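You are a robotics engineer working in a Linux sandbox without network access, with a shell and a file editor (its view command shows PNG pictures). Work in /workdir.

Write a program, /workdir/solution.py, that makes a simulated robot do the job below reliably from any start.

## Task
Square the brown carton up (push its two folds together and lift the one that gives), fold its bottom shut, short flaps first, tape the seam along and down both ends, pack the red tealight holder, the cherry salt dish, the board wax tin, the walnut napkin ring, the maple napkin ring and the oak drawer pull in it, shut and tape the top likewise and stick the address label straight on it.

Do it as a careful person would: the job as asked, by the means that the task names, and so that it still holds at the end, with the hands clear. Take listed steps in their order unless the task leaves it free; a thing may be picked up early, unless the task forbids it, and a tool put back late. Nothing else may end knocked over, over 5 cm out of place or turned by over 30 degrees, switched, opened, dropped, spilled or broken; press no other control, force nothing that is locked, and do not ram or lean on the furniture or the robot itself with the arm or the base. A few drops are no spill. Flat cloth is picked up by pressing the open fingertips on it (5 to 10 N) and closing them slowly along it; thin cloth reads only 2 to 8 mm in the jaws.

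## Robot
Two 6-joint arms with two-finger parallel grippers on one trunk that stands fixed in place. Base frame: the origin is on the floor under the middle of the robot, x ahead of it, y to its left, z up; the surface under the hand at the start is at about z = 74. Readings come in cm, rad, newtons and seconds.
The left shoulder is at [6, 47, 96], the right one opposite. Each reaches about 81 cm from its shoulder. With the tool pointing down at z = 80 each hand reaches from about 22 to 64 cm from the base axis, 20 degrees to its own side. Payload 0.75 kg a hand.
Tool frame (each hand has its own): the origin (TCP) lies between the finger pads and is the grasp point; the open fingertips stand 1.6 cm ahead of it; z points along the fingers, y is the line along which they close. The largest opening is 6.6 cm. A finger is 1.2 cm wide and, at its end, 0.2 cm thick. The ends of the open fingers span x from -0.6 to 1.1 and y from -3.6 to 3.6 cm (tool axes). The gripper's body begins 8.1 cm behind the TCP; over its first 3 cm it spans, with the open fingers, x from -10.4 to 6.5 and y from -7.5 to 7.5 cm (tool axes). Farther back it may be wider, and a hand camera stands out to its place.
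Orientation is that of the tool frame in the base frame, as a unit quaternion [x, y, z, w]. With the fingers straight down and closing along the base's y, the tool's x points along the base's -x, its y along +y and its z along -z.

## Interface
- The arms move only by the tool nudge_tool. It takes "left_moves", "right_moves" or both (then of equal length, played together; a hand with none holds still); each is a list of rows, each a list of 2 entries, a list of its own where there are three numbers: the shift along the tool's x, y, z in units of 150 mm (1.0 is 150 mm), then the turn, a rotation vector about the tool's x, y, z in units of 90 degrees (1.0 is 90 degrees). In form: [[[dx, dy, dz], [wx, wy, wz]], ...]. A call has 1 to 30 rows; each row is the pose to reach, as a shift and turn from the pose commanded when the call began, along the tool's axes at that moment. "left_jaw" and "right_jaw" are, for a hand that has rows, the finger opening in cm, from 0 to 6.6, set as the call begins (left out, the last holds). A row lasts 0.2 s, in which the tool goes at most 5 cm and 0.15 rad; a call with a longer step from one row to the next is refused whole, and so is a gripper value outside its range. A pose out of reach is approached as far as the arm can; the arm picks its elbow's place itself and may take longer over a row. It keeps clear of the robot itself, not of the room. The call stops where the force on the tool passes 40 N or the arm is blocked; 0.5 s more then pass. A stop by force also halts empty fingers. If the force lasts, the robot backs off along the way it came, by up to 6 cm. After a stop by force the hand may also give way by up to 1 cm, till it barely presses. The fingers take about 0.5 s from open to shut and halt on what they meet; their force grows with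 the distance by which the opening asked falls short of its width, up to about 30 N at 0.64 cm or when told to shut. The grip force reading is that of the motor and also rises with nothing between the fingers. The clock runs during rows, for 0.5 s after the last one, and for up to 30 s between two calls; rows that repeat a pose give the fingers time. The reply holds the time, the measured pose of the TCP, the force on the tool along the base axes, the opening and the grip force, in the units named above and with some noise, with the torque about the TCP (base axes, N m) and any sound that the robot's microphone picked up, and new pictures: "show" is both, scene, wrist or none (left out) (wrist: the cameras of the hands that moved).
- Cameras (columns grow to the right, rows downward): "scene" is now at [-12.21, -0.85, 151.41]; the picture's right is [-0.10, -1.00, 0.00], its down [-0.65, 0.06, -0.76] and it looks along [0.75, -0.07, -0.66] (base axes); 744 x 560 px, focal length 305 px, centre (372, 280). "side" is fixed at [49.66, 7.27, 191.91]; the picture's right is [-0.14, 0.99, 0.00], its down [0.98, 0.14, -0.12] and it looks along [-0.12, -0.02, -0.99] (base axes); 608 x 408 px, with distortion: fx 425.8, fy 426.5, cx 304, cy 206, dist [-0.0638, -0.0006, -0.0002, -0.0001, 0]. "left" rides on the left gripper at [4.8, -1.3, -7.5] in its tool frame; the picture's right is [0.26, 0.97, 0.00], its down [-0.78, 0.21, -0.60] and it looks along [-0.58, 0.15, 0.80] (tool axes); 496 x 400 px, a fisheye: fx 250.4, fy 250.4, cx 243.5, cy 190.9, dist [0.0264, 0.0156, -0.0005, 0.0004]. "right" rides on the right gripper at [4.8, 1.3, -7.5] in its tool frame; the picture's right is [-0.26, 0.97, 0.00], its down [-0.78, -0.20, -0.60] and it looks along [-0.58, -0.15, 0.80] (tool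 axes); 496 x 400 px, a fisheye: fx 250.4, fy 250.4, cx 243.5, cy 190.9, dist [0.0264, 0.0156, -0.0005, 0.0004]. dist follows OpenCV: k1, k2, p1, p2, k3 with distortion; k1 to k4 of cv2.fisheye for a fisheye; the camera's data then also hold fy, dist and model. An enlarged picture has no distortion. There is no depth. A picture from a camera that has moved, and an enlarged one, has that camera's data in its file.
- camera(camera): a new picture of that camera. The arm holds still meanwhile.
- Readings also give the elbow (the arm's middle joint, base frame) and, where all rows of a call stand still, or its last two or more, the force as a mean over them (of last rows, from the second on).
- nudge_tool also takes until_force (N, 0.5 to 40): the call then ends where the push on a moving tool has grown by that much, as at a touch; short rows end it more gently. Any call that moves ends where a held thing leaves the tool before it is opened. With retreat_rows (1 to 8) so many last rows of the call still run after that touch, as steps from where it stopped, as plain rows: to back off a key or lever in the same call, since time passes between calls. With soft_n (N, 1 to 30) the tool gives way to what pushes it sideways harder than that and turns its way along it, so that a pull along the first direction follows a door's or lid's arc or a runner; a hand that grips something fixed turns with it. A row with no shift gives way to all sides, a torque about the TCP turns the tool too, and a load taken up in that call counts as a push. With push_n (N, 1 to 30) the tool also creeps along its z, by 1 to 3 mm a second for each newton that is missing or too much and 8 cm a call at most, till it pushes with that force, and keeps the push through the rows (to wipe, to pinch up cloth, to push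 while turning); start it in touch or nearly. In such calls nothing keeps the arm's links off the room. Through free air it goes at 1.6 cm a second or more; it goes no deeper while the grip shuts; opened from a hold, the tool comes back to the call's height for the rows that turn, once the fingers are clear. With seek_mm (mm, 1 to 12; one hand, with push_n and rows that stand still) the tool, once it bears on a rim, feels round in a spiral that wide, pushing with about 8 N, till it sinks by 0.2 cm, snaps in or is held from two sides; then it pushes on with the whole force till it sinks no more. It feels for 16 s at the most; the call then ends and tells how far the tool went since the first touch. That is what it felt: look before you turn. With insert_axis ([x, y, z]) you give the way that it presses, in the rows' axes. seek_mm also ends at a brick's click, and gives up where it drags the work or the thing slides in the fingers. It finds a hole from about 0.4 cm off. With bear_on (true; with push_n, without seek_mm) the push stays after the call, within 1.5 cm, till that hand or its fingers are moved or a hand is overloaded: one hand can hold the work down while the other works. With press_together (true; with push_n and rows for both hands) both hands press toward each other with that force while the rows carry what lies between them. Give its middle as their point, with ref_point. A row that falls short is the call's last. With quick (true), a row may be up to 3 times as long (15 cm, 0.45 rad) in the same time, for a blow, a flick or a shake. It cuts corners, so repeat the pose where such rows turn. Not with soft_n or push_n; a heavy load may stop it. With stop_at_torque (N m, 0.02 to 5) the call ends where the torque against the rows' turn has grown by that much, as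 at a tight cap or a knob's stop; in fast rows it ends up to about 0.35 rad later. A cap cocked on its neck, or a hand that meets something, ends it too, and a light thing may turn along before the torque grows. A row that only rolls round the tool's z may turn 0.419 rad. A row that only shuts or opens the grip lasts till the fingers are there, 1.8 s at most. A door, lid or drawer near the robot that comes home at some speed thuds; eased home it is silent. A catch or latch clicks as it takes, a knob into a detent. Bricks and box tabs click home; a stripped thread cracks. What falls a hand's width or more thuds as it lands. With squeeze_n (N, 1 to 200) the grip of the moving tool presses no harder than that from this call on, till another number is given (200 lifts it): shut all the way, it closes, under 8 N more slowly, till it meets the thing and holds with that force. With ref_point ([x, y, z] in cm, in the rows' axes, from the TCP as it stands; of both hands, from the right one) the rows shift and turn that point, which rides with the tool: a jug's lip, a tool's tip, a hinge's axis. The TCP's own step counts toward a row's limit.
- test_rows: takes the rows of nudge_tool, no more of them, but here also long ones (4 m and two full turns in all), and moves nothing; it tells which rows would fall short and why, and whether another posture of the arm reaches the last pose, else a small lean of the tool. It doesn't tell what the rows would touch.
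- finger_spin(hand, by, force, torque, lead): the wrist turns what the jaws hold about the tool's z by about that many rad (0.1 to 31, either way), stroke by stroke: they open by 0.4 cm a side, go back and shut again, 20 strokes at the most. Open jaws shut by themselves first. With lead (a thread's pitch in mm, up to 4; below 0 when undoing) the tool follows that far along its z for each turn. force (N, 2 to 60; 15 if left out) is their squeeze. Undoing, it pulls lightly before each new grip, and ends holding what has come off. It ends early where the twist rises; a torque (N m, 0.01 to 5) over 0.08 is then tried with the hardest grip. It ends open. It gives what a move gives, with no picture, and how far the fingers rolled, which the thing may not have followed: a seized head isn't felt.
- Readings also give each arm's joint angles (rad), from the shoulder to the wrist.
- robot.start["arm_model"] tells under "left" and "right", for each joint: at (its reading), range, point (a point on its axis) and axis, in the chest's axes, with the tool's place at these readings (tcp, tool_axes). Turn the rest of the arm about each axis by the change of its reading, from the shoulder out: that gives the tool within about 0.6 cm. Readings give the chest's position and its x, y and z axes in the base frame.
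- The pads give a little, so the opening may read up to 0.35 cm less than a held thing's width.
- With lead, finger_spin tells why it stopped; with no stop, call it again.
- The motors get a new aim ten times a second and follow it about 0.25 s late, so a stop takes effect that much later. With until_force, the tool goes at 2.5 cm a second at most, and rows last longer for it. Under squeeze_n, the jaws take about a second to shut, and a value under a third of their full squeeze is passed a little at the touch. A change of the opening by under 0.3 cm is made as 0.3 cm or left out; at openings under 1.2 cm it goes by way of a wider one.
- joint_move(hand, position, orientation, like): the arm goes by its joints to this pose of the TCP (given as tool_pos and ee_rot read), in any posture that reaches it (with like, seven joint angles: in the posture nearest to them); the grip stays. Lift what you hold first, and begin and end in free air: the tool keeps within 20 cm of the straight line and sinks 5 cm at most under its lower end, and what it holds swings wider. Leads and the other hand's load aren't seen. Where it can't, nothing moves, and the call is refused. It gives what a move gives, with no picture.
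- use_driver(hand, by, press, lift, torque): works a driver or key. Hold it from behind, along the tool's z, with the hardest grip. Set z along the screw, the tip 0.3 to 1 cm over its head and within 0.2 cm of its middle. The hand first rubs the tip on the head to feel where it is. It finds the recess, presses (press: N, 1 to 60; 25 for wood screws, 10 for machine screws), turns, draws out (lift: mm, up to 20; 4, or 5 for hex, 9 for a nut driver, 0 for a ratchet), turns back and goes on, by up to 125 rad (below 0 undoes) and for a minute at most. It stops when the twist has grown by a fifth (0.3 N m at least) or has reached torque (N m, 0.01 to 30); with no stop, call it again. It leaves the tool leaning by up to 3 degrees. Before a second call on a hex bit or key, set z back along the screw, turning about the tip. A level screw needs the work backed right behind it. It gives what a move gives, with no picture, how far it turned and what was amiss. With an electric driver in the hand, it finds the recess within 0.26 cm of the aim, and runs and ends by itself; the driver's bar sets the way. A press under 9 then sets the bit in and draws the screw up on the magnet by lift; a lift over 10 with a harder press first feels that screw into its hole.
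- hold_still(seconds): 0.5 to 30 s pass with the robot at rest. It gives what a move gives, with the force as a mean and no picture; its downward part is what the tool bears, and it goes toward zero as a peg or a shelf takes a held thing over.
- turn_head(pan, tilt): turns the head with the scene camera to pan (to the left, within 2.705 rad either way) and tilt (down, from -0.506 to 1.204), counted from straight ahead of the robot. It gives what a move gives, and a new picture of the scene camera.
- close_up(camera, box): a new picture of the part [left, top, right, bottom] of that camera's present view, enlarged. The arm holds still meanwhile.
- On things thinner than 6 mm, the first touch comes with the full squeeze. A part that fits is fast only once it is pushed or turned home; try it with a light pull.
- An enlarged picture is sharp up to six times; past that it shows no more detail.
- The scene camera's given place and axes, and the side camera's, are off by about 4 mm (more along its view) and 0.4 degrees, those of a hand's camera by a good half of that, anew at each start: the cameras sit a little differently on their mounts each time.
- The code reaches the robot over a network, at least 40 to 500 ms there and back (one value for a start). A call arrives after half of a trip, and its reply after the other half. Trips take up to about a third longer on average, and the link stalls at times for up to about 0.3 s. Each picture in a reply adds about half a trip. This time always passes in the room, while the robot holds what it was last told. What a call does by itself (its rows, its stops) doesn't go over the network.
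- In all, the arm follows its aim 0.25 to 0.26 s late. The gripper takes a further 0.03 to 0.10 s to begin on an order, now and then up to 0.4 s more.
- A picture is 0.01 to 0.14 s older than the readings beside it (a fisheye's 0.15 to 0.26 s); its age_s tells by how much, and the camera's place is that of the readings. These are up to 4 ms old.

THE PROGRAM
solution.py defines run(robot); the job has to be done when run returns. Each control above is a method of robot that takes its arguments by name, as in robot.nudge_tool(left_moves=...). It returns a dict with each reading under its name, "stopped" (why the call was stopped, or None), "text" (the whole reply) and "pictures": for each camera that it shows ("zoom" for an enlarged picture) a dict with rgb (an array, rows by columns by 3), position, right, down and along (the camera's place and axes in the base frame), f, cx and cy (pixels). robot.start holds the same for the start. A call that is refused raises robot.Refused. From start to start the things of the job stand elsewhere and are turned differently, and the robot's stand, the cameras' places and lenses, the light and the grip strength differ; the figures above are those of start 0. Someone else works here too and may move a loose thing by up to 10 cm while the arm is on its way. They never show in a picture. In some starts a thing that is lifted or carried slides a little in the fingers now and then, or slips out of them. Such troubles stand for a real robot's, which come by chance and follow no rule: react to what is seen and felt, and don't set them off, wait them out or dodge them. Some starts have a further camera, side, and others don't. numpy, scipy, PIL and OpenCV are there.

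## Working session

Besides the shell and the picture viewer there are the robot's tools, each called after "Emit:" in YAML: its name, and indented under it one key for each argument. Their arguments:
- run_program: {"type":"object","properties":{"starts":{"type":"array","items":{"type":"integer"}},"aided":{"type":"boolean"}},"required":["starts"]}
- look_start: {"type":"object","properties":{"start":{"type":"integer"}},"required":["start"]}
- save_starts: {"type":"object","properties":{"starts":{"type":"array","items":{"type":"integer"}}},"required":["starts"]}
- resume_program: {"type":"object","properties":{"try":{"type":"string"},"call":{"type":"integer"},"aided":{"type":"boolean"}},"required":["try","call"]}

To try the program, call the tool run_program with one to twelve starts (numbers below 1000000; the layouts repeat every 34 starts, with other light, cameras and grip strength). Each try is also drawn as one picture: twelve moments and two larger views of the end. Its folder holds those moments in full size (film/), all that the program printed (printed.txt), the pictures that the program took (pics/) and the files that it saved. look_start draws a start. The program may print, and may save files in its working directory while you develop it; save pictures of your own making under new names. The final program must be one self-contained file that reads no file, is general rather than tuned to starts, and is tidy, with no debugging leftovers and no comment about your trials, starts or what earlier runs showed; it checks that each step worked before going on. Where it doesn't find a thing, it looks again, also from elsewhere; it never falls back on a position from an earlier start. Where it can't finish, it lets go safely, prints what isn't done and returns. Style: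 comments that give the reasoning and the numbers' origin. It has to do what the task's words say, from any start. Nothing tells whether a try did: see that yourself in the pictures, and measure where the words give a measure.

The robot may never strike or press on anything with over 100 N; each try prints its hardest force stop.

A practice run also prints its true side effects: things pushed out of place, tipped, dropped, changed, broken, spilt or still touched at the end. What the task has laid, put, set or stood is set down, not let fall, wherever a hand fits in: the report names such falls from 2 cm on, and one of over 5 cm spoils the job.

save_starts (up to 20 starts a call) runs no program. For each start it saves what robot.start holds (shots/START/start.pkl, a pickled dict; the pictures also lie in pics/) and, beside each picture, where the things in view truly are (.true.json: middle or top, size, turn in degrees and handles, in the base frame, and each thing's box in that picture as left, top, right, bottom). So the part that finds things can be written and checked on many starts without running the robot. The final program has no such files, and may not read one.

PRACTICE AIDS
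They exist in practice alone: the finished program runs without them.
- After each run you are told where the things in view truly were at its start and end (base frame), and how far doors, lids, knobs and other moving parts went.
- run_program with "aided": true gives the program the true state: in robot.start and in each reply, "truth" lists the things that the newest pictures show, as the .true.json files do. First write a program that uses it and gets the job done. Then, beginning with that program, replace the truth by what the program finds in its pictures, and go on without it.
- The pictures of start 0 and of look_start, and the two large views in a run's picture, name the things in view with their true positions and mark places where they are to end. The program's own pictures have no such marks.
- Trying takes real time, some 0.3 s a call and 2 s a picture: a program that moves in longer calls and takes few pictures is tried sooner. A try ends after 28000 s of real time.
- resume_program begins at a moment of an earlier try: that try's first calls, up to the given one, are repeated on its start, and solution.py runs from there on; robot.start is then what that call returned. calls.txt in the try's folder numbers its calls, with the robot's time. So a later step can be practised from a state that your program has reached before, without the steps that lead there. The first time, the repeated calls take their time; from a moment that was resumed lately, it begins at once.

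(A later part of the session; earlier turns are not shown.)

```bash
cd /workdir/dev/p; cat h_gun.py; cat f_turn.py; cat g_fold.py
```

```text
# ---------------------------------------------------------------------------------------------
# Handling the tape gun
# ---------------------------------------------------------------------------------------------

def gun_axes(pitch, e):
    """The gun's own x, y and z when it stands over a line along e, its head down by the pitch."""
    x = e * np.cos(rad(pitch)) - Z * np.sin(rad(pitch))
    y = e * np.sin(rad(pitch)) + Z * np.cos(rad(pitch))
    return np.column_stack([x, y, np.cross(x, y)])


def tipped_gun(share, yaw):
    """Its axes on the way from lying on its plate (0) to standing at a pitch of 65 (1)."""
    lying = about_z(rad(yaw))
    return spin(share * spin_of(gun_axes(65, lying[:, 0]) @ lying.T)) @ lying


def by_size(*ranges):
    """All changes of x, y and yaw in these ranges, the smallest first; 5 degrees count as 1 cm."""
    return np.array(sorted(itertools.product(*ranges),
                           key=lambda c: np.hypot(c[0], c[1]) + abs(c[2]) / 5))


class GunHandling(Step):
    """Slides the lying gun about with the right hand, and gets it back if it has fallen."""

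    # In the gun's frame: the grip close behind the head, where the weight twists it least, a grip
    # at the handle's end, and the middle of the gun's 0.42 kg.
    GRIP, END, MIDDLE = vec(-9.1, -2.6, 2.3), vec(-15.5, -2.6, 3.1), vec(-1.9, -1, 2.4)
    WEIGHT = -0.42 * 9.81 * Z
    HULL = np.concatenate(HEAD)

    def __init__(self, bench):
        super().__init__(bench)
        self.gun = bench.gun
        self.home = None     # where it lay when the hand first took it
        self.fell_at = None  # where it has left the fingers, until it is found on its plate again

    def room(self, points):
        """The least distance from points (last but one axis) to the carton and the other things."""
        return np.minimum(self.bench.room(points, without=[self.gun]),
                          self.carton.distance(points).min(axis=-1))

    def wrist_yaw(self, point, yaw, most):
        """A yaw of the hand at a point, counted the way the wrist turns from the arm's heading."""
        outward = azimuth(point - self.right.shoulder)
        return outward + np.clip(wrap(yaw - outward), -most, most)

    def hand_at(self, point, yaw, held=DOWN):
        return point, about_z(rad(self.wrist_yaw(point, yaw, 165))) @ held

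    def at_handle(self, place, held=DOWN):
        return self.hand_at(placed(self.GRIP, *place), place[2], held)

    def holds_gun(self):
        return 1.5 < self.body.opening(self.right) < 3.2  # the handle is 2.2 cm wide, the roller 2.4

    def take(self, pose, squeeze=200):
        body, right = self.body, self.right
        self.fly(right, raised(pose, 14), right_jaw=5)
        body.go(right, [raised(pose, 8), raised(pose, 4.5), pose], step=1.5)
        body.jaws(right, 0, rows=6, squeeze_n=squeeze)
        log_hand(self, 'gun gripped', right)
        if not self.holds_gun():
            self.let_gun_go()
            raise Trouble('the fingers missed the tape gun')

    def grip_gun(self, held=DOWN):
        seen = None
        while seen is None or np.abs(self.gun.place - seen)[:2].max() > 1.5:
            seen = self.gun.place
            self.fly(self.right, raised(self.at_handle(seen, held), 14), right_jaw=5)
            self.bench.spot(self.gun)
        self.take(self.at_handle(self.gun.place, held))
        if self.home is None:
            self.home = self.gun.place.copy()

    def let_gun_go(self):
        self.right.load, self.right.push_at = [], TIP
        self.body.jaws(self.right, 5, squeeze_n=200)
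        self.rise(14, self.right)

    def drag(self, way):
        """Moves the gun over the table, which rubs with about 2 N, and lets it go."""
        try:
            rubbed = [(p, R, 2 * unit(last[0] - p)) for last, (p, R) in zip(way, way[1:])]
            self.body.go(self.right, rubbed + way[-1:], step=1, twist=0.06)
        finally:
            self.let_gun_go()

    def route(self, goal):
        """Places by which the gun slides to a goal: straight on, or in a bow round other things."""
        gun = self.gun
        start, goal = (vec(x, y, self.wrist_yaw(placed(self.GRIP, x, y, yaw), yaw, 180))
                       for x, y, yaw in (gun.place, goal))
        shares = np.linspace(0, 1, 16)[:, None]
        waves = np.sin(np.pi * shares * (1, 2))
        hand = swept([(self.GRIP, DOWN)], 2.2)
        outline = np.concatenate([self.HULL[::2], gun.solid, gun.spots, hand[::2]])
        steps = vec(4, 4, 20, 2, 2, 10)

        def places(bow):
            return start + shares * (goal - start) + waves @ bow.reshape(2, 3)

        def merit(bow):
            room = self.room(np.array([gun.at(outline, place) for place in places(bow)]))
            on_table = places(bow)[:, 0] - self.bench.front - 6
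            return np.minimum(np.minimum(room, on_table), 1.5).sum() - 0.5 * np.abs(bow / steps).sum()

        across = left_of(goal - start) / max(np.linalg.norm(level(goal - start)), 1)
        bows = [climb(merit, np.r_[by * across, NONE], steps, 3) for by in (0, -12, 12)]
        return places(max(bows, key=lambda pair: pair[1])[0])

    def slide_gun(self, goal, slack=0.5):
        """Slides the gun to a place, unless it lies within slack cm of it. Tells whether it did."""
        if np.abs(self.gun.points(goal) - self.gun.points()).max() < slack:
            return False
        self.grip_gun()
        self.drag([self.at_handle(place) for place in self.route(goal)])
        self.gun.place = goal.copy()
        log_hand(self, f'gun slid {goal.round(1)} {Dev.seen["red tape gun"]["centre"]}', self.right)
        return True

    def slide_home(self):
        if self.home is None:
            return
        if self.fell_at is not None:
            self.recover()
        for _ in range(3):
            self.bench.spot(self.gun)
            if not self.slide_gun(self.home, 2):
                return
            self.bench.retire(self.right)
        raise Trouble("the tape gun isn't back at its place")

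    # ----- after a fall -----

    def find_fallen(self):
        """It rests on its plate, on its roll, or on edge on two of handle, roller and roll."""
        def guesses(edges, near, reach):
            for axes in (np.eye(3), turn(X, 180), *(gun_axes(pitch, X) for pitch in (-7, 130, 201))):
                gun = FallenGun(axes)
                gun.place, merit = gun.find(edges, near, reach)
                log('  fallen', gun.place.round(1), round(merit, 2)) if merit > 0.15 else None
                yield merit, gun

        def likeliest(found):
            return max(found, key=lambda pair: pair[0])

        right_half = self.bench.edges(block((25, -68, TABLE), (80, 25, TABLE)))
        merit, gun = likeliest(guesses(right_half, vec(52, -22), (28, 46)))
        near = gun.place[:2] if merit > 0.12 else self.fell_at[:2]
        looks = self.bench.looks(vec(*near, TABLE) + block((-8, -8, 0), (8, 8, 8)), 8.0, self.right)
        for edges, reach in looks:
            merit, gun = likeliest([(merit, gun), *guesses(edges, near, (reach, reach))])
            if merit > 0.22:
                break
        if merit < 0.1:  # between the two, it is probably half hidden by the carton
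            raise Trouble("the fallen tape gun can't be seen")
        return gun

    def topple(self, gun):
        """Pushes over a gun that stands on edge: onto its plate, if there is room on that side."""
        x, _, z = gun.solid.T

        def at_roll(side, by):  # so far beside the middle of the roll's upper half
            return poke(self.right, gun.at(gun.lift + vec(0, side * by - 2.9, 3.8)))

        def room(side):
            lying = gun.at(np.column_stack([x, side * (z + 2.9) - 2.9, 0 * z + 3]))
            return min(self.room(np.r_[lying, swept([at_roll(side, -5.5)], 0)]), 0) + 2 * side

        side = max((1, -1), key=room)
        self.fly(self.right, raised(at_roll(side, -7), 14), right_jaw=0)
        self.body.go(self.right, [at_roll(side, -5.5), at_roll(side, 3.5)], step=1)
        self.rise(12, self.right)

    def handle_grip(self, gun, place):
        """The hand's pose at the handle of a gun that lies flat, or None if it can't get there."""
        if gun.axes[2, 2] > 0:
            pose = self.at_handle(place)
        else:
            pose = self.hand_at(gun.at(gun.lying(self.END), place), place[2] + 180)
        leant = self.right.within_reach(pose)
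        # So low down, the shoulder is at its stop from about 64 cm on.
        if (np.linalg.norm(level(pose[0] - self.right.shoulder)) < 63.5 and
                self.right.ease(leant) > 0 and self.room(swept([leant], 5)) > 0.3):
            return pose
        return None

    def tow(self, gun):
        """Pulls a gun by its roller to where the hand can get at its handle."""
        # The blade and the plate lie behind the roller, on a line 37 degrees off the gun's axis.
        ahead = azimuth(gun.axes @ heading(-37))

        def hand(place, flip):
            pose = self.hand_at(gun.at(gun.lying(ROLLER), place), place[2] + ahead + flip)
            return self.right.within_reach(pose)

        def room(place, flip):  # of the gun and of the hand
            return vec(self.room(gun.points(place)[::2]), self.room(swept([hand(place, flip)], 5)))

        for change in by_size(range(-28, 13, 4), range(-28, 29, 4), range(-90, 91, 15)):
            places = gun.place + np.linspace(0, 1, 7)[:, None] * change
            if all(self.handle_grip(gun, places[-1] + (more, 0, 0)) for more in (0, 2)):
                for flip in (0, 180):
                    way = [hand(place, flip) for place in places]
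                    tight = np.minimum(room(gun.place, flip), 1) - 0.5
                    if (tight[1] > -2 and self.right.ease(*way) > 0 and
                            all(np.all(room(place, flip) > tight) for place in places)):
                        log('  tow', change, flip, tight.round(1))
                        self.take(way[0])
                        self.drag(way)
                        return
        raise Trouble('the fallen tape gun is out of reach')

    def turn_gun_over(self, gun):
        """Held lightly by its handle's end, it swings head down; then it is laid on its other side."""
        body, right = self.body, self.right
        outline = np.concatenate([HANDLE, self.HULL, self.HULL + 6 * X, swept([(self.END, DOWN)], 5)])

        def merit(at):
            return min(self.room(placed(outline, *at)), 3) - np.abs(at - self.home).sum() / 20

        place, _ = climb(merit, self.home, (2, 2, 6), 2)
        end, upright = self.hand_at(placed(self.END, *place), place[2])

        def lowered(angle, tilt, spare=0):  # the head is 26 cm from the grip, and is dragged a little
            ahead, up = 30 * (1 - np.cos(rad(angle))), 26 * np.sin(rad(angle)) + spare
            return (end + ahead * heading(place[2]) + up * Z,
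                    turn(heading(place[2] + 90), -tilt) @ upright)

        p, R = self.handle_grip(gun, gun.place)
        self.take((p, R), squeeze=12)
        right.load = [(self.WEIGHT, NONE)]
        body.go(right, [(p + ahead * heading(gun.place[2]) + up * Z, R)
                        for ahead, up in ((2, 12), (8, 22), (14, 33))], step=2)
        log_hand(self, f'hangs {Dev.seen["red tape gun"]}', right)
        body.go(right, body.arc(right, lowered(68, 0, 9)), step=2, twist=0.1, hold=2)
        body.jaws(right, 0, squeeze_n=200)  # now the pads hold it at some 25 degrees from plumb
        body.go(right, lowered(68, 40, 4), step=1.5, twist=0.07)
        log_hand(self, f'tilted {place.round()} {Dev.seen["red tape gun"]}', right)
        body.go(right, [lowered(angle, 0.6 * angle) for angle in (68, 55, 40, 20, 0)],
                step=1.5, twist=0.07)
        self.let_gun_go()

    def recover(self):
        """Gets the fallen gun to lie on its plate with its handle in reach."""
        for _ in range(7):
            self.bench.retire(self.right)
            gun = self.find_fallen()
            self.gun.place = gun.place
            if abs(gun.axes[2, 2]) < 0.5:
                self.topple(gun)
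            elif not self.handle_grip(gun, gun.place):
                self.tow(gun)
            elif gun.axes[2, 2] < 0:
                self.turn_gun_over(gun)
            else:
                self.fell_at = None
                return
        raise Trouble("the fallen tape gun won't lie on its plate")


# ---------------------------------------------------------------------------------------------
# Turning the carton: first onto its top flaps, later over onto its taped bottom
# ---------------------------------------------------------------------------------------------

ON_FLAPS, UPRIGHT = HEIGHT / 2 + FLAP, HEIGHT / 2 + CARD / 2  # heights of the tube's middle


def flanks(middle, yaw, roll, tilt=0, gap=0, force=0, load=NONE):
    """Both hands against the long walls, tilted (alike, or each its own way) about their two tips.

    At roll 0 the tips are side by side, and the tilt raises the wrist.
    """
    e = heading(yaw)
    n = left_of(e)
    return [tip_at(middle + side * n * (WIDTH / 2 + CARD + gap),
                   turn(n, -roll) @ turn(e, side * angle) @ frame_zx(-side * n, -Z),
                   side * force * n + load) for side, angle in zip((1, -1), np.broadcast_to(tilt, 2))]


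class Turning(Step):
    SQUEEZE = 10  # lifts the carton by friction and doesn't dent it
    # Where the upright carton is held: so high and with the hands so tilted that they stay over the
    # deck and the neighbours, and still flat enough for the tips to grip.
    HIGH_UP, TILT = 9.2, 12

    def free_place(self, best_y, along=None, tilt=0, pull=0.15, drift=0):
        """Where the carton can stand: x, y, yaw. With along, hands hold it so far from its middle.

        With the gun at an end wall, the right shoulder bears 10.5 of the 11.8 N m that stall it.
        That is near x = 36 with the seam at about -30 degrees, where both ends load it alike;
        farther out the carton has to stand more to the right. The pull says how much that counts,
        and the drift by how much the carton will turn before it is taped.
        """
        bench = self.bench
        spots = np.array(list(itertools.product(np.arange(35.5, 42), np.arange(-7.0, 7), [0])))
        points = rectangle(-11.4, 11.4, -8.4, 8.4, 0.5).mean(axis=1)[::2]
        if along is not None:
            points = np.concatenate([points] + [
                swept(flanks(vec(along, 0, self.HIGH_UP), 0, 0, tilt, gap), 4.5) for gap in (0, 2)])
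        beyond = spots[:, 0] - 36
        best_yaw = -30 - 0.4 * beyond + 0.3 * spots[:, 1] - drift
        options = []
        for yaw in range(-38, -11, 2):
            room = np.minimum(bench.room(placed(points, 0, 0, yaw) + spots[:, None]),
                              spots[:, 0] - bench.front - 6)
            off = np.abs(beyond) + np.abs(spots[:, 1] - best_y + 0.45 * beyond)
            merit = np.minimum(room, 1.5) - pull * (off + np.abs(yaw - best_yaw) / 2)
            options += [(m, r, x, y, yaw) for m, r, (x, y, _) in zip(merit, room, spots)]
        for _, room, x, y, yaw in sorted(options, reverse=True):
            grip = vec(x, y, TABLE + self.HIGH_UP) + (along or 0) * heading(yaw)
            holding = zip(self.body.arms, flanks(grip, yaw, 0, tilt))
            if along is None or all(arm.postures(*pose[:2]) for arm, pose in holding):
                log('free place', x, y, yaw, f'room {room:.1f}')
                return [x, y, yaw]
        raise Trouble('there is no place for the carton')

    def stand_on_top_flaps(self):
        """The left hand takes the lying carton by its uppermost bottom flap and hangs it upright."""
        body, left, lying = self.body, self.left, self.carton
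        if lying.height:  # an earlier attempt has done it after all
            return
        # Folding its flaps will turn the light carton to the left by a few degrees.
        standing = Carton(self.free_place(-2, drift=3) + [lying.corner] + [0] * 8, ON_FLAPS)
        along = HEIGHT / 2 + 5.2  # from the wall's middle to the grip, 3 cm in from the flap's edge
        grip = lying.panels()[2].mean(axis=0) - along * lying.n
        hang = standing.panels()[2].mean(axis=0) + along * Z
        # The hand comes from the left, where its arm is, and tilted, to keep its rail off the deck.
        flat = frame_zy(turn(Z, -30) @ lying.n, Z)
        R = turn(lying.e, -12) @ flat
        hung = (np.column_stack([standing.e, -Z, standing.n]) @
                np.column_stack([lying.e, lying.n, Z]).T @ flat)
        back = grip - 7 * R[:, 2]
        self.fly(left, (back + 14 * Z, R), left_jaw=5)
        body.go(left, [(back + 2 * Z, R), (back, R), (grip + 0.2 * Z, R)], step=2)
        body.jaws(left, 0, rows=5, squeeze_n=200)
        log_hand(self, 'gripped', left)
        if body.opening(left) < 0.15:
            body.jaws(left, 5)
            raise Trouble('the fingers missed the flap')
        left.load = [(-1.0 * Z, vec(0, 0, 9))]
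        body.go(left, (grip + 14 * Z, R), step=1.5)
        body.go(left, [(hang + 7 * Z, hung), (hang + 2 * Z, hung)], step=2, twist=0.1)
        left.load = []
        body.go(left, (hang - 0.2 * Z, hung, 1.5 * Z), step=0.6)
        log_hand(self, 'down', left)
        body.jaws(left, 4)
        clear = hang - 6 * hung[:, 2]
        body.go(left, [(clear, hung), (clear + 3 * Z + 10 * standing.n, hung)], step=2)
        self.bench.retire(left)
        self.bench.carton = standing
        self.bench.see_carton(shape=[3])

    def quarter_turn(self, grip, yaw, tilt, extent, goal, goal_yaw, goal_tilt):
        """Takes the carton between both hands, rolls it toward the robot and sets it down.

        The extent is how far the carton reaches from the grip, back and down. It stays just clear
        of the table all the way.
        """
        back, down = extent
        self.hands([flanks(grip, yaw, -90, tilt, gap) for gap in (2, 0)], step=1.2)
        self.hands([flanks(grip, yaw, -90, tilt, force=self.SQUEEZE)], hold=1)
        log_hand(self, 'squeezed', self.left, self.right)
        poses = []
        for share in np.linspace(0, 1, 10):
            roll = rad(90 * share)
            height = TABLE + 2 + back * np.sin(roll) + down * np.cos(roll)
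            middle = level(grip + (goal - grip) * share) + height * Z
            poses.append(flanks(middle, yaw + (goal_yaw - yaw) * share, 90 * share - 90,
                                tilt * (1 - share) + goal_tilt * share ** 2, force=self.SQUEEZE))
        self.hands(poses, step=1.5, twist=0.09)
        self.hands([flanks(goal - 0.2 * Z, goal_yaw, 0, goal_tilt, force=self.SQUEEZE, load=Z)],
                   step=0.6)
        log_hand(self, 'set down', self.left, self.right)
        self.hands([flanks(goal, goal_yaw, 0, goal_tilt, gap) for gap in (0, 2)], step=1)

    def turn_over(self):
        """Two quarter turns, with a rest on the end wall between them: the wrists can't roll more."""
        carton = self.carton
        if carton.height == UPRIGHT:
            return
        height, along = self.HIGH_UP, -2.5  # on its end, the carton is held well over its neighbours
        x, y, yaw = self.free_place(0, along, self.TILT, pull=0.02)
        half = LENGTH / 2 + CARD
        grip = carton.top - 4 * Z - along * carton.e
        for tilt in (vec(angle, 0) for angle in (0, -4, -8, -12)):  # brings the left wrist nearer
            above = flanks(grip + 9 * Z, carton.yaw, -90, tilt, 4)
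            if self.left.ease(above[0], flanks(grip, carton.yaw, -90, tilt, 2)[0]) > 5:
                break
        self.fly(self.right, (above[1][0] - 12 * carton.n + 4 * Z, above[1][1]), bend=-1)
        self.reach(above, left_jaw=4.5, right_jaw=4.5)
        rest_yaw = -15
        rest = vec(max(x - 3, self.bench.front + 6), (y + carton.centre[1]) / 2, TABLE + half - along)
        self.quarter_turn(grip, carton.yaw, tilt, (half - along, grip[2] - TABLE), rest, rest_yaw, 0)
        grip = rest + (height - 4) * heading(rest_yaw)
        self.hands([flanks(rest + 2.5 * Z, rest_yaw, 0, gap=2),
                    flanks(grip + 2.5 * Z, rest_yaw, -90, gap=2)], twist=0.14)
        goal = vec(x, y, TABLE + height) + along * heading(yaw)
        self.quarter_turn(grip, rest_yaw, 0, (height, half - along), goal, yaw, self.TILT)
        self.bench.carton = Carton([x, y, yaw, 180 - carton.corner] + [0] * 4 + [90] * 4, UPRIGHT)
        self.hands([flanks(goal + 18 * Z, yaw, 0, 26, gap=5)], step=2.5)
        self.bench.retire()
        self.bench.see_carton(shape=[4, 5, 6, 7], reach=3, arm=self.left)

    def shunt(self):
        """Slides the upright carton by a long flap to where it can be both packed and taped."""
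        body, left = self.body, self.left

        def nipping(carton, up=0):  # 3 cm in from the flap's edge
            crease = carton.top - 3 * carton.e + (WIDTH + CARD) / 2 * carton.n
            return tip_at(crease + (FLAP - 3 + up) * Z, frame_zy(-Z, carton.n))

        place = self.free_place(0)
        for _ in range(3):
            here, there = self.carton, self.carton.changed([0, 1, 2], place)
            if np.abs(here.creases() - there.creases()).max() < 1:
                return
            self.fly(left, nipping(here, 9), left_jaw=5)
            body.go(left, nipping(here), step=1.5)
            body.jaws(left, 0, rows=5, squeeze_n=200)
            log_hand(self, 'nipped', left)
            body.go(left, nipping(there, 0.2), step=0.7, twist=0.03)
            log_hand(self, 'shunted', left)
            body.jaws(left, 5)
            self.rise(9, left)
            self.bench.retire(left)
            self.bench.carton = there
            self.bench.see_carton(shape=[4, 5, 6, 7], reach=3, arm=left)


# ---------------------------------------------------------------------------------------------
# Folding the flaps at the carton's upper end
# ---------------------------------------------------------------------------------------------

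def on_flap(angle, radius, force=0):
    """A fingertip on the outer face of a flap: (inward, up) from the crease, and the flap's push."""
    along = vec(np.sin(rad(angle)), np.cos(rad(angle)))
    out = vec(-along[1], along[0])
    return radius * along + CARD * out, force * out


def in_air(inward, up):
    return vec(inward, up), vec(0, 0)


class Folding(Step):
    """Opposite flaps are always pushed at once, since the carton is too light to stay put."""

    def at_short_flaps(self, spot, push, leans):
        """Left hand at the near flap, right hand at the far one, each leaning outward.

        They also lean to their own sides, from tips on the other side of the seam, so that their
        bodies pass between the long flaps.
        """
        carton, poses = self.carton, []
        for side, lean in zip((-1, 1), leans):
            out, aside = side * carton.e, side * carton.n
            point = (carton.top + (LENGTH / 2 + CARD / 2 - spot[0]) * out + 2.5 * aside
                     + (spot[1] - 0.6) * Z)
            poses.append(tip_at(point, frame_zx(leaning((-aside, 15), (out, lean)), -aside),
                                push[1] * Z - push[0] * out))
        return poses

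    def at_long_flaps(self, spot, push, lean):
        """Each hand at the long flap on its side, leaning outward, with its block outside."""
        carton, poses = self.carton, []
        for out, block_side in ((carton.n, carton.n), (-carton.n, 0.6 * carton.e - carton.n)):
            point = carton.top + (WIDTH / 2 + CARD / 2 - spot[0]) * out + (spot[1] - 0.2) * Z
            poses.append(tip_at(point, frame_zx(leaning((out, lean)), -block_side),
                                push[1] * Z - push[0] * out))
        return poses

    def aside(self, poses, by, up):
        return [(pose[0] + side * by * self.carton.n + up * Z, pose[1])
                for pose, side in zip(poses, (1, -1))]

    def spread_long_flaps(self):
        """Bends the long flaps out and down, which makes room for the hand that packs."""
        self.reach(self.at_long_flaps(*in_air(-2, 16), 15), left_jaw=0, right_jaw=0)
        self.hands([self.at_long_flaps(*in_air(2.5, up), 12) for up in (10.5, 6.3)], step=2)
        self.hands([self.at_long_flaps(*in_air(*spot), 10)
                    for spot in ((-2, 6.3), (-5, 4.5), (-6.5, 2), (-6.5, 0.3))], step=1)
        self.body.wait(3)
        self.hands([self.at_long_flaps(*in_air(*spot), 12)
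                    for spot in ((-5, 4), (-3, 9), (-6, 15))], step=2)
        self.bench.retire()
        self.bench.carton = self.carton.changed([4, 6], -45)
        self.bench.see_carton(shape=[4, 5, 6, 7], arm=self.left)
        if self.carton.flaps[LONG].max() > -30:
            raise Trouble('a long flap has sprung back')

    def fold_short_flaps(self):
        """A crease springs back by up to 60 degrees, so the flaps go well into the carton."""
        start = in_air(-2.8 + min(0, 6.3 * np.sin(rad(self.carton.flaps[SHORT].min()))), 6.3)
        poses = self.at_short_flaps(*start, (15, -8))
        self.reach(self.aside(poses, 16, 7), left_jaw=0, right_jaw=0)
        self.hands([self.aside(poses, 4, 2.5), poses], step=2.5)
        for angle, radius, force, leans in ((-3, 6.3, 0, (15, -8)), (10, 6.3, 8, (15, -3)),
                                            (35, 6.3, 7, (16, 5)), (65, 6.2, 7, (18, 12)),
                                            (90, 5.6, 7, (18, 14)), (115, 5, 6, (10, 9)),
                                            (138, 4.6, 6, (3, 3)), (149, 4.4, 7, (0, 0))):
            self.hands([self.at_short_flaps(*on_flap(angle, radius, force), leans)], step=1)
            log_flaps(self, f'short {angle}')
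        self.body.wait(12)
        self.hands([self.at_short_flaps(*in_air(*spot), leans) for spot, leans in (
            ((3.5, -1), (5, 3)), ((3, 5), (10, 3)), ((3, 9.5), (15, -8)))], step=1.5)
        self.hands([self.aside([arm.aim for arm in self.body.arms], by, up)
                    for by, up in ((5, 2.5), (13, 6))])
        log_flaps(self, 'short free')

    def short_flaps_down(self):
        self.bench.carton = self.carton.changed([5, 7], 88)
        edges = self.bench.see_carton()
        for flap in SHORT:
            down, up = (max(self.carton.flap_fit(edges, flap, angle) for angle in angles)
                        for angles in (range(76, 125, 4), range(-20, 60, 4)))
            log(f'  flap {flap} down {down:.2f} up {up:.2f}')
            if up > down + 0.1:
                self.bench.carton = self.carton.changed(4 + flap, 0)
        return self.carton.flaps[SHORT].min() > 0

    def fold_long_flaps(self):
        first = min(self.carton.flaps[LONG].min(), 0)
        outside = on_flap(first, 6.5)[0] + vec(-3.2, 0)
        self.reach(self.at_long_flaps(*in_air(outside[0] - 1, 16), 32))
        self.hands([self.at_long_flaps(*in_air(*outside), 32)], step=2.5)

        def push(*stages, **options):
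            self.hands([self.at_long_flaps(*on_flap(angle, 6.4, force), 32) for angle, force in stages],
                       step=1, **options)
            log_flaps(self, f'long {stages[-1]}')

        push((first, 0), (first + 12, 4), (max(first + 30, 0), 7))
        # At 25 degrees they meet the edges of short flaps that aren't quite level, and have to
        # wedge them down. The hands stay 1 cm farther apart than aimed, or 3 if that hasn't worked.
        for force in (8, 13, 18, 23):
            push((35, force), hold=2)
            if (self.body.lag(self.left) - self.body.lag(self.right)) @ self.carton.n < 1.8:
                break
        else:
            push((first, 0))
            raise Trouble('the long flaps jam on the short ones')
        push((60, 8), (80, 8), (91, 10))
        self.body.wait(6)
        self.hands([self.at_long_flaps(*in_air(*spot), 30)
                    for spot in ((4.5, 4), (2, 8), (-4, 13))], step=2)
        self.bench.carton = self.carton.changed([4, 6], 52)

    def hold_shut(self):
        """The open left hand comes down astride the seam before the long flaps have sprung back far."""
        carton, body = self.carton, self.body
        R = frame_zy(-Z + 0.15 * carton.e, carton.n)
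        spot = carton.top - 4 * carton.e
        self.bench.retire(self.right)
        self.fly(self.left, tip_at(spot + 9 * Z, R), left_jaw=6.6)
        log_flaps(self, 'above')
        self.press(self.left, [tip_at(spot + 4.5 * Z, R), tip_at(spot + 0.5 * Z, R, 6 * Z),
                               tip_at(spot, R, 15 * Z)])
        if body.lag(self.left)[2] > 0.25:  # the tape would fix the flaps as they stand
            log_flaps(self, 'harder')
            self.press(self.left, tip_at(spot, R, 23 * Z))
        if body.lag(self.left)[2] > 0.7:
            raise Trouble("the long flaps can't be pressed flat")
        log_flaps(self, 'held'); log_hand(self, 'held', self.left)
        self.bench.carton = carton.changed([3, 4, 5, 6, 7], 90)
        self.bench.see_carton(hidden=0.11)  # by the hand, and the seam perhaps by tape

    def shut(self):
        self.bench.retire()
        self.bench.see_carton(shape=[4, 5, 6, 7], arm=self.left)
        if self.carton.flaps[LONG].max() < 25:  # else an earlier attempt has got beyond this
            self.fold_short_flaps()
            if not self.short_flaps_down():
                raise Trouble('a short flap has stayed up')
        self.fold_long_flaps()
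        self.hold_shut()
```

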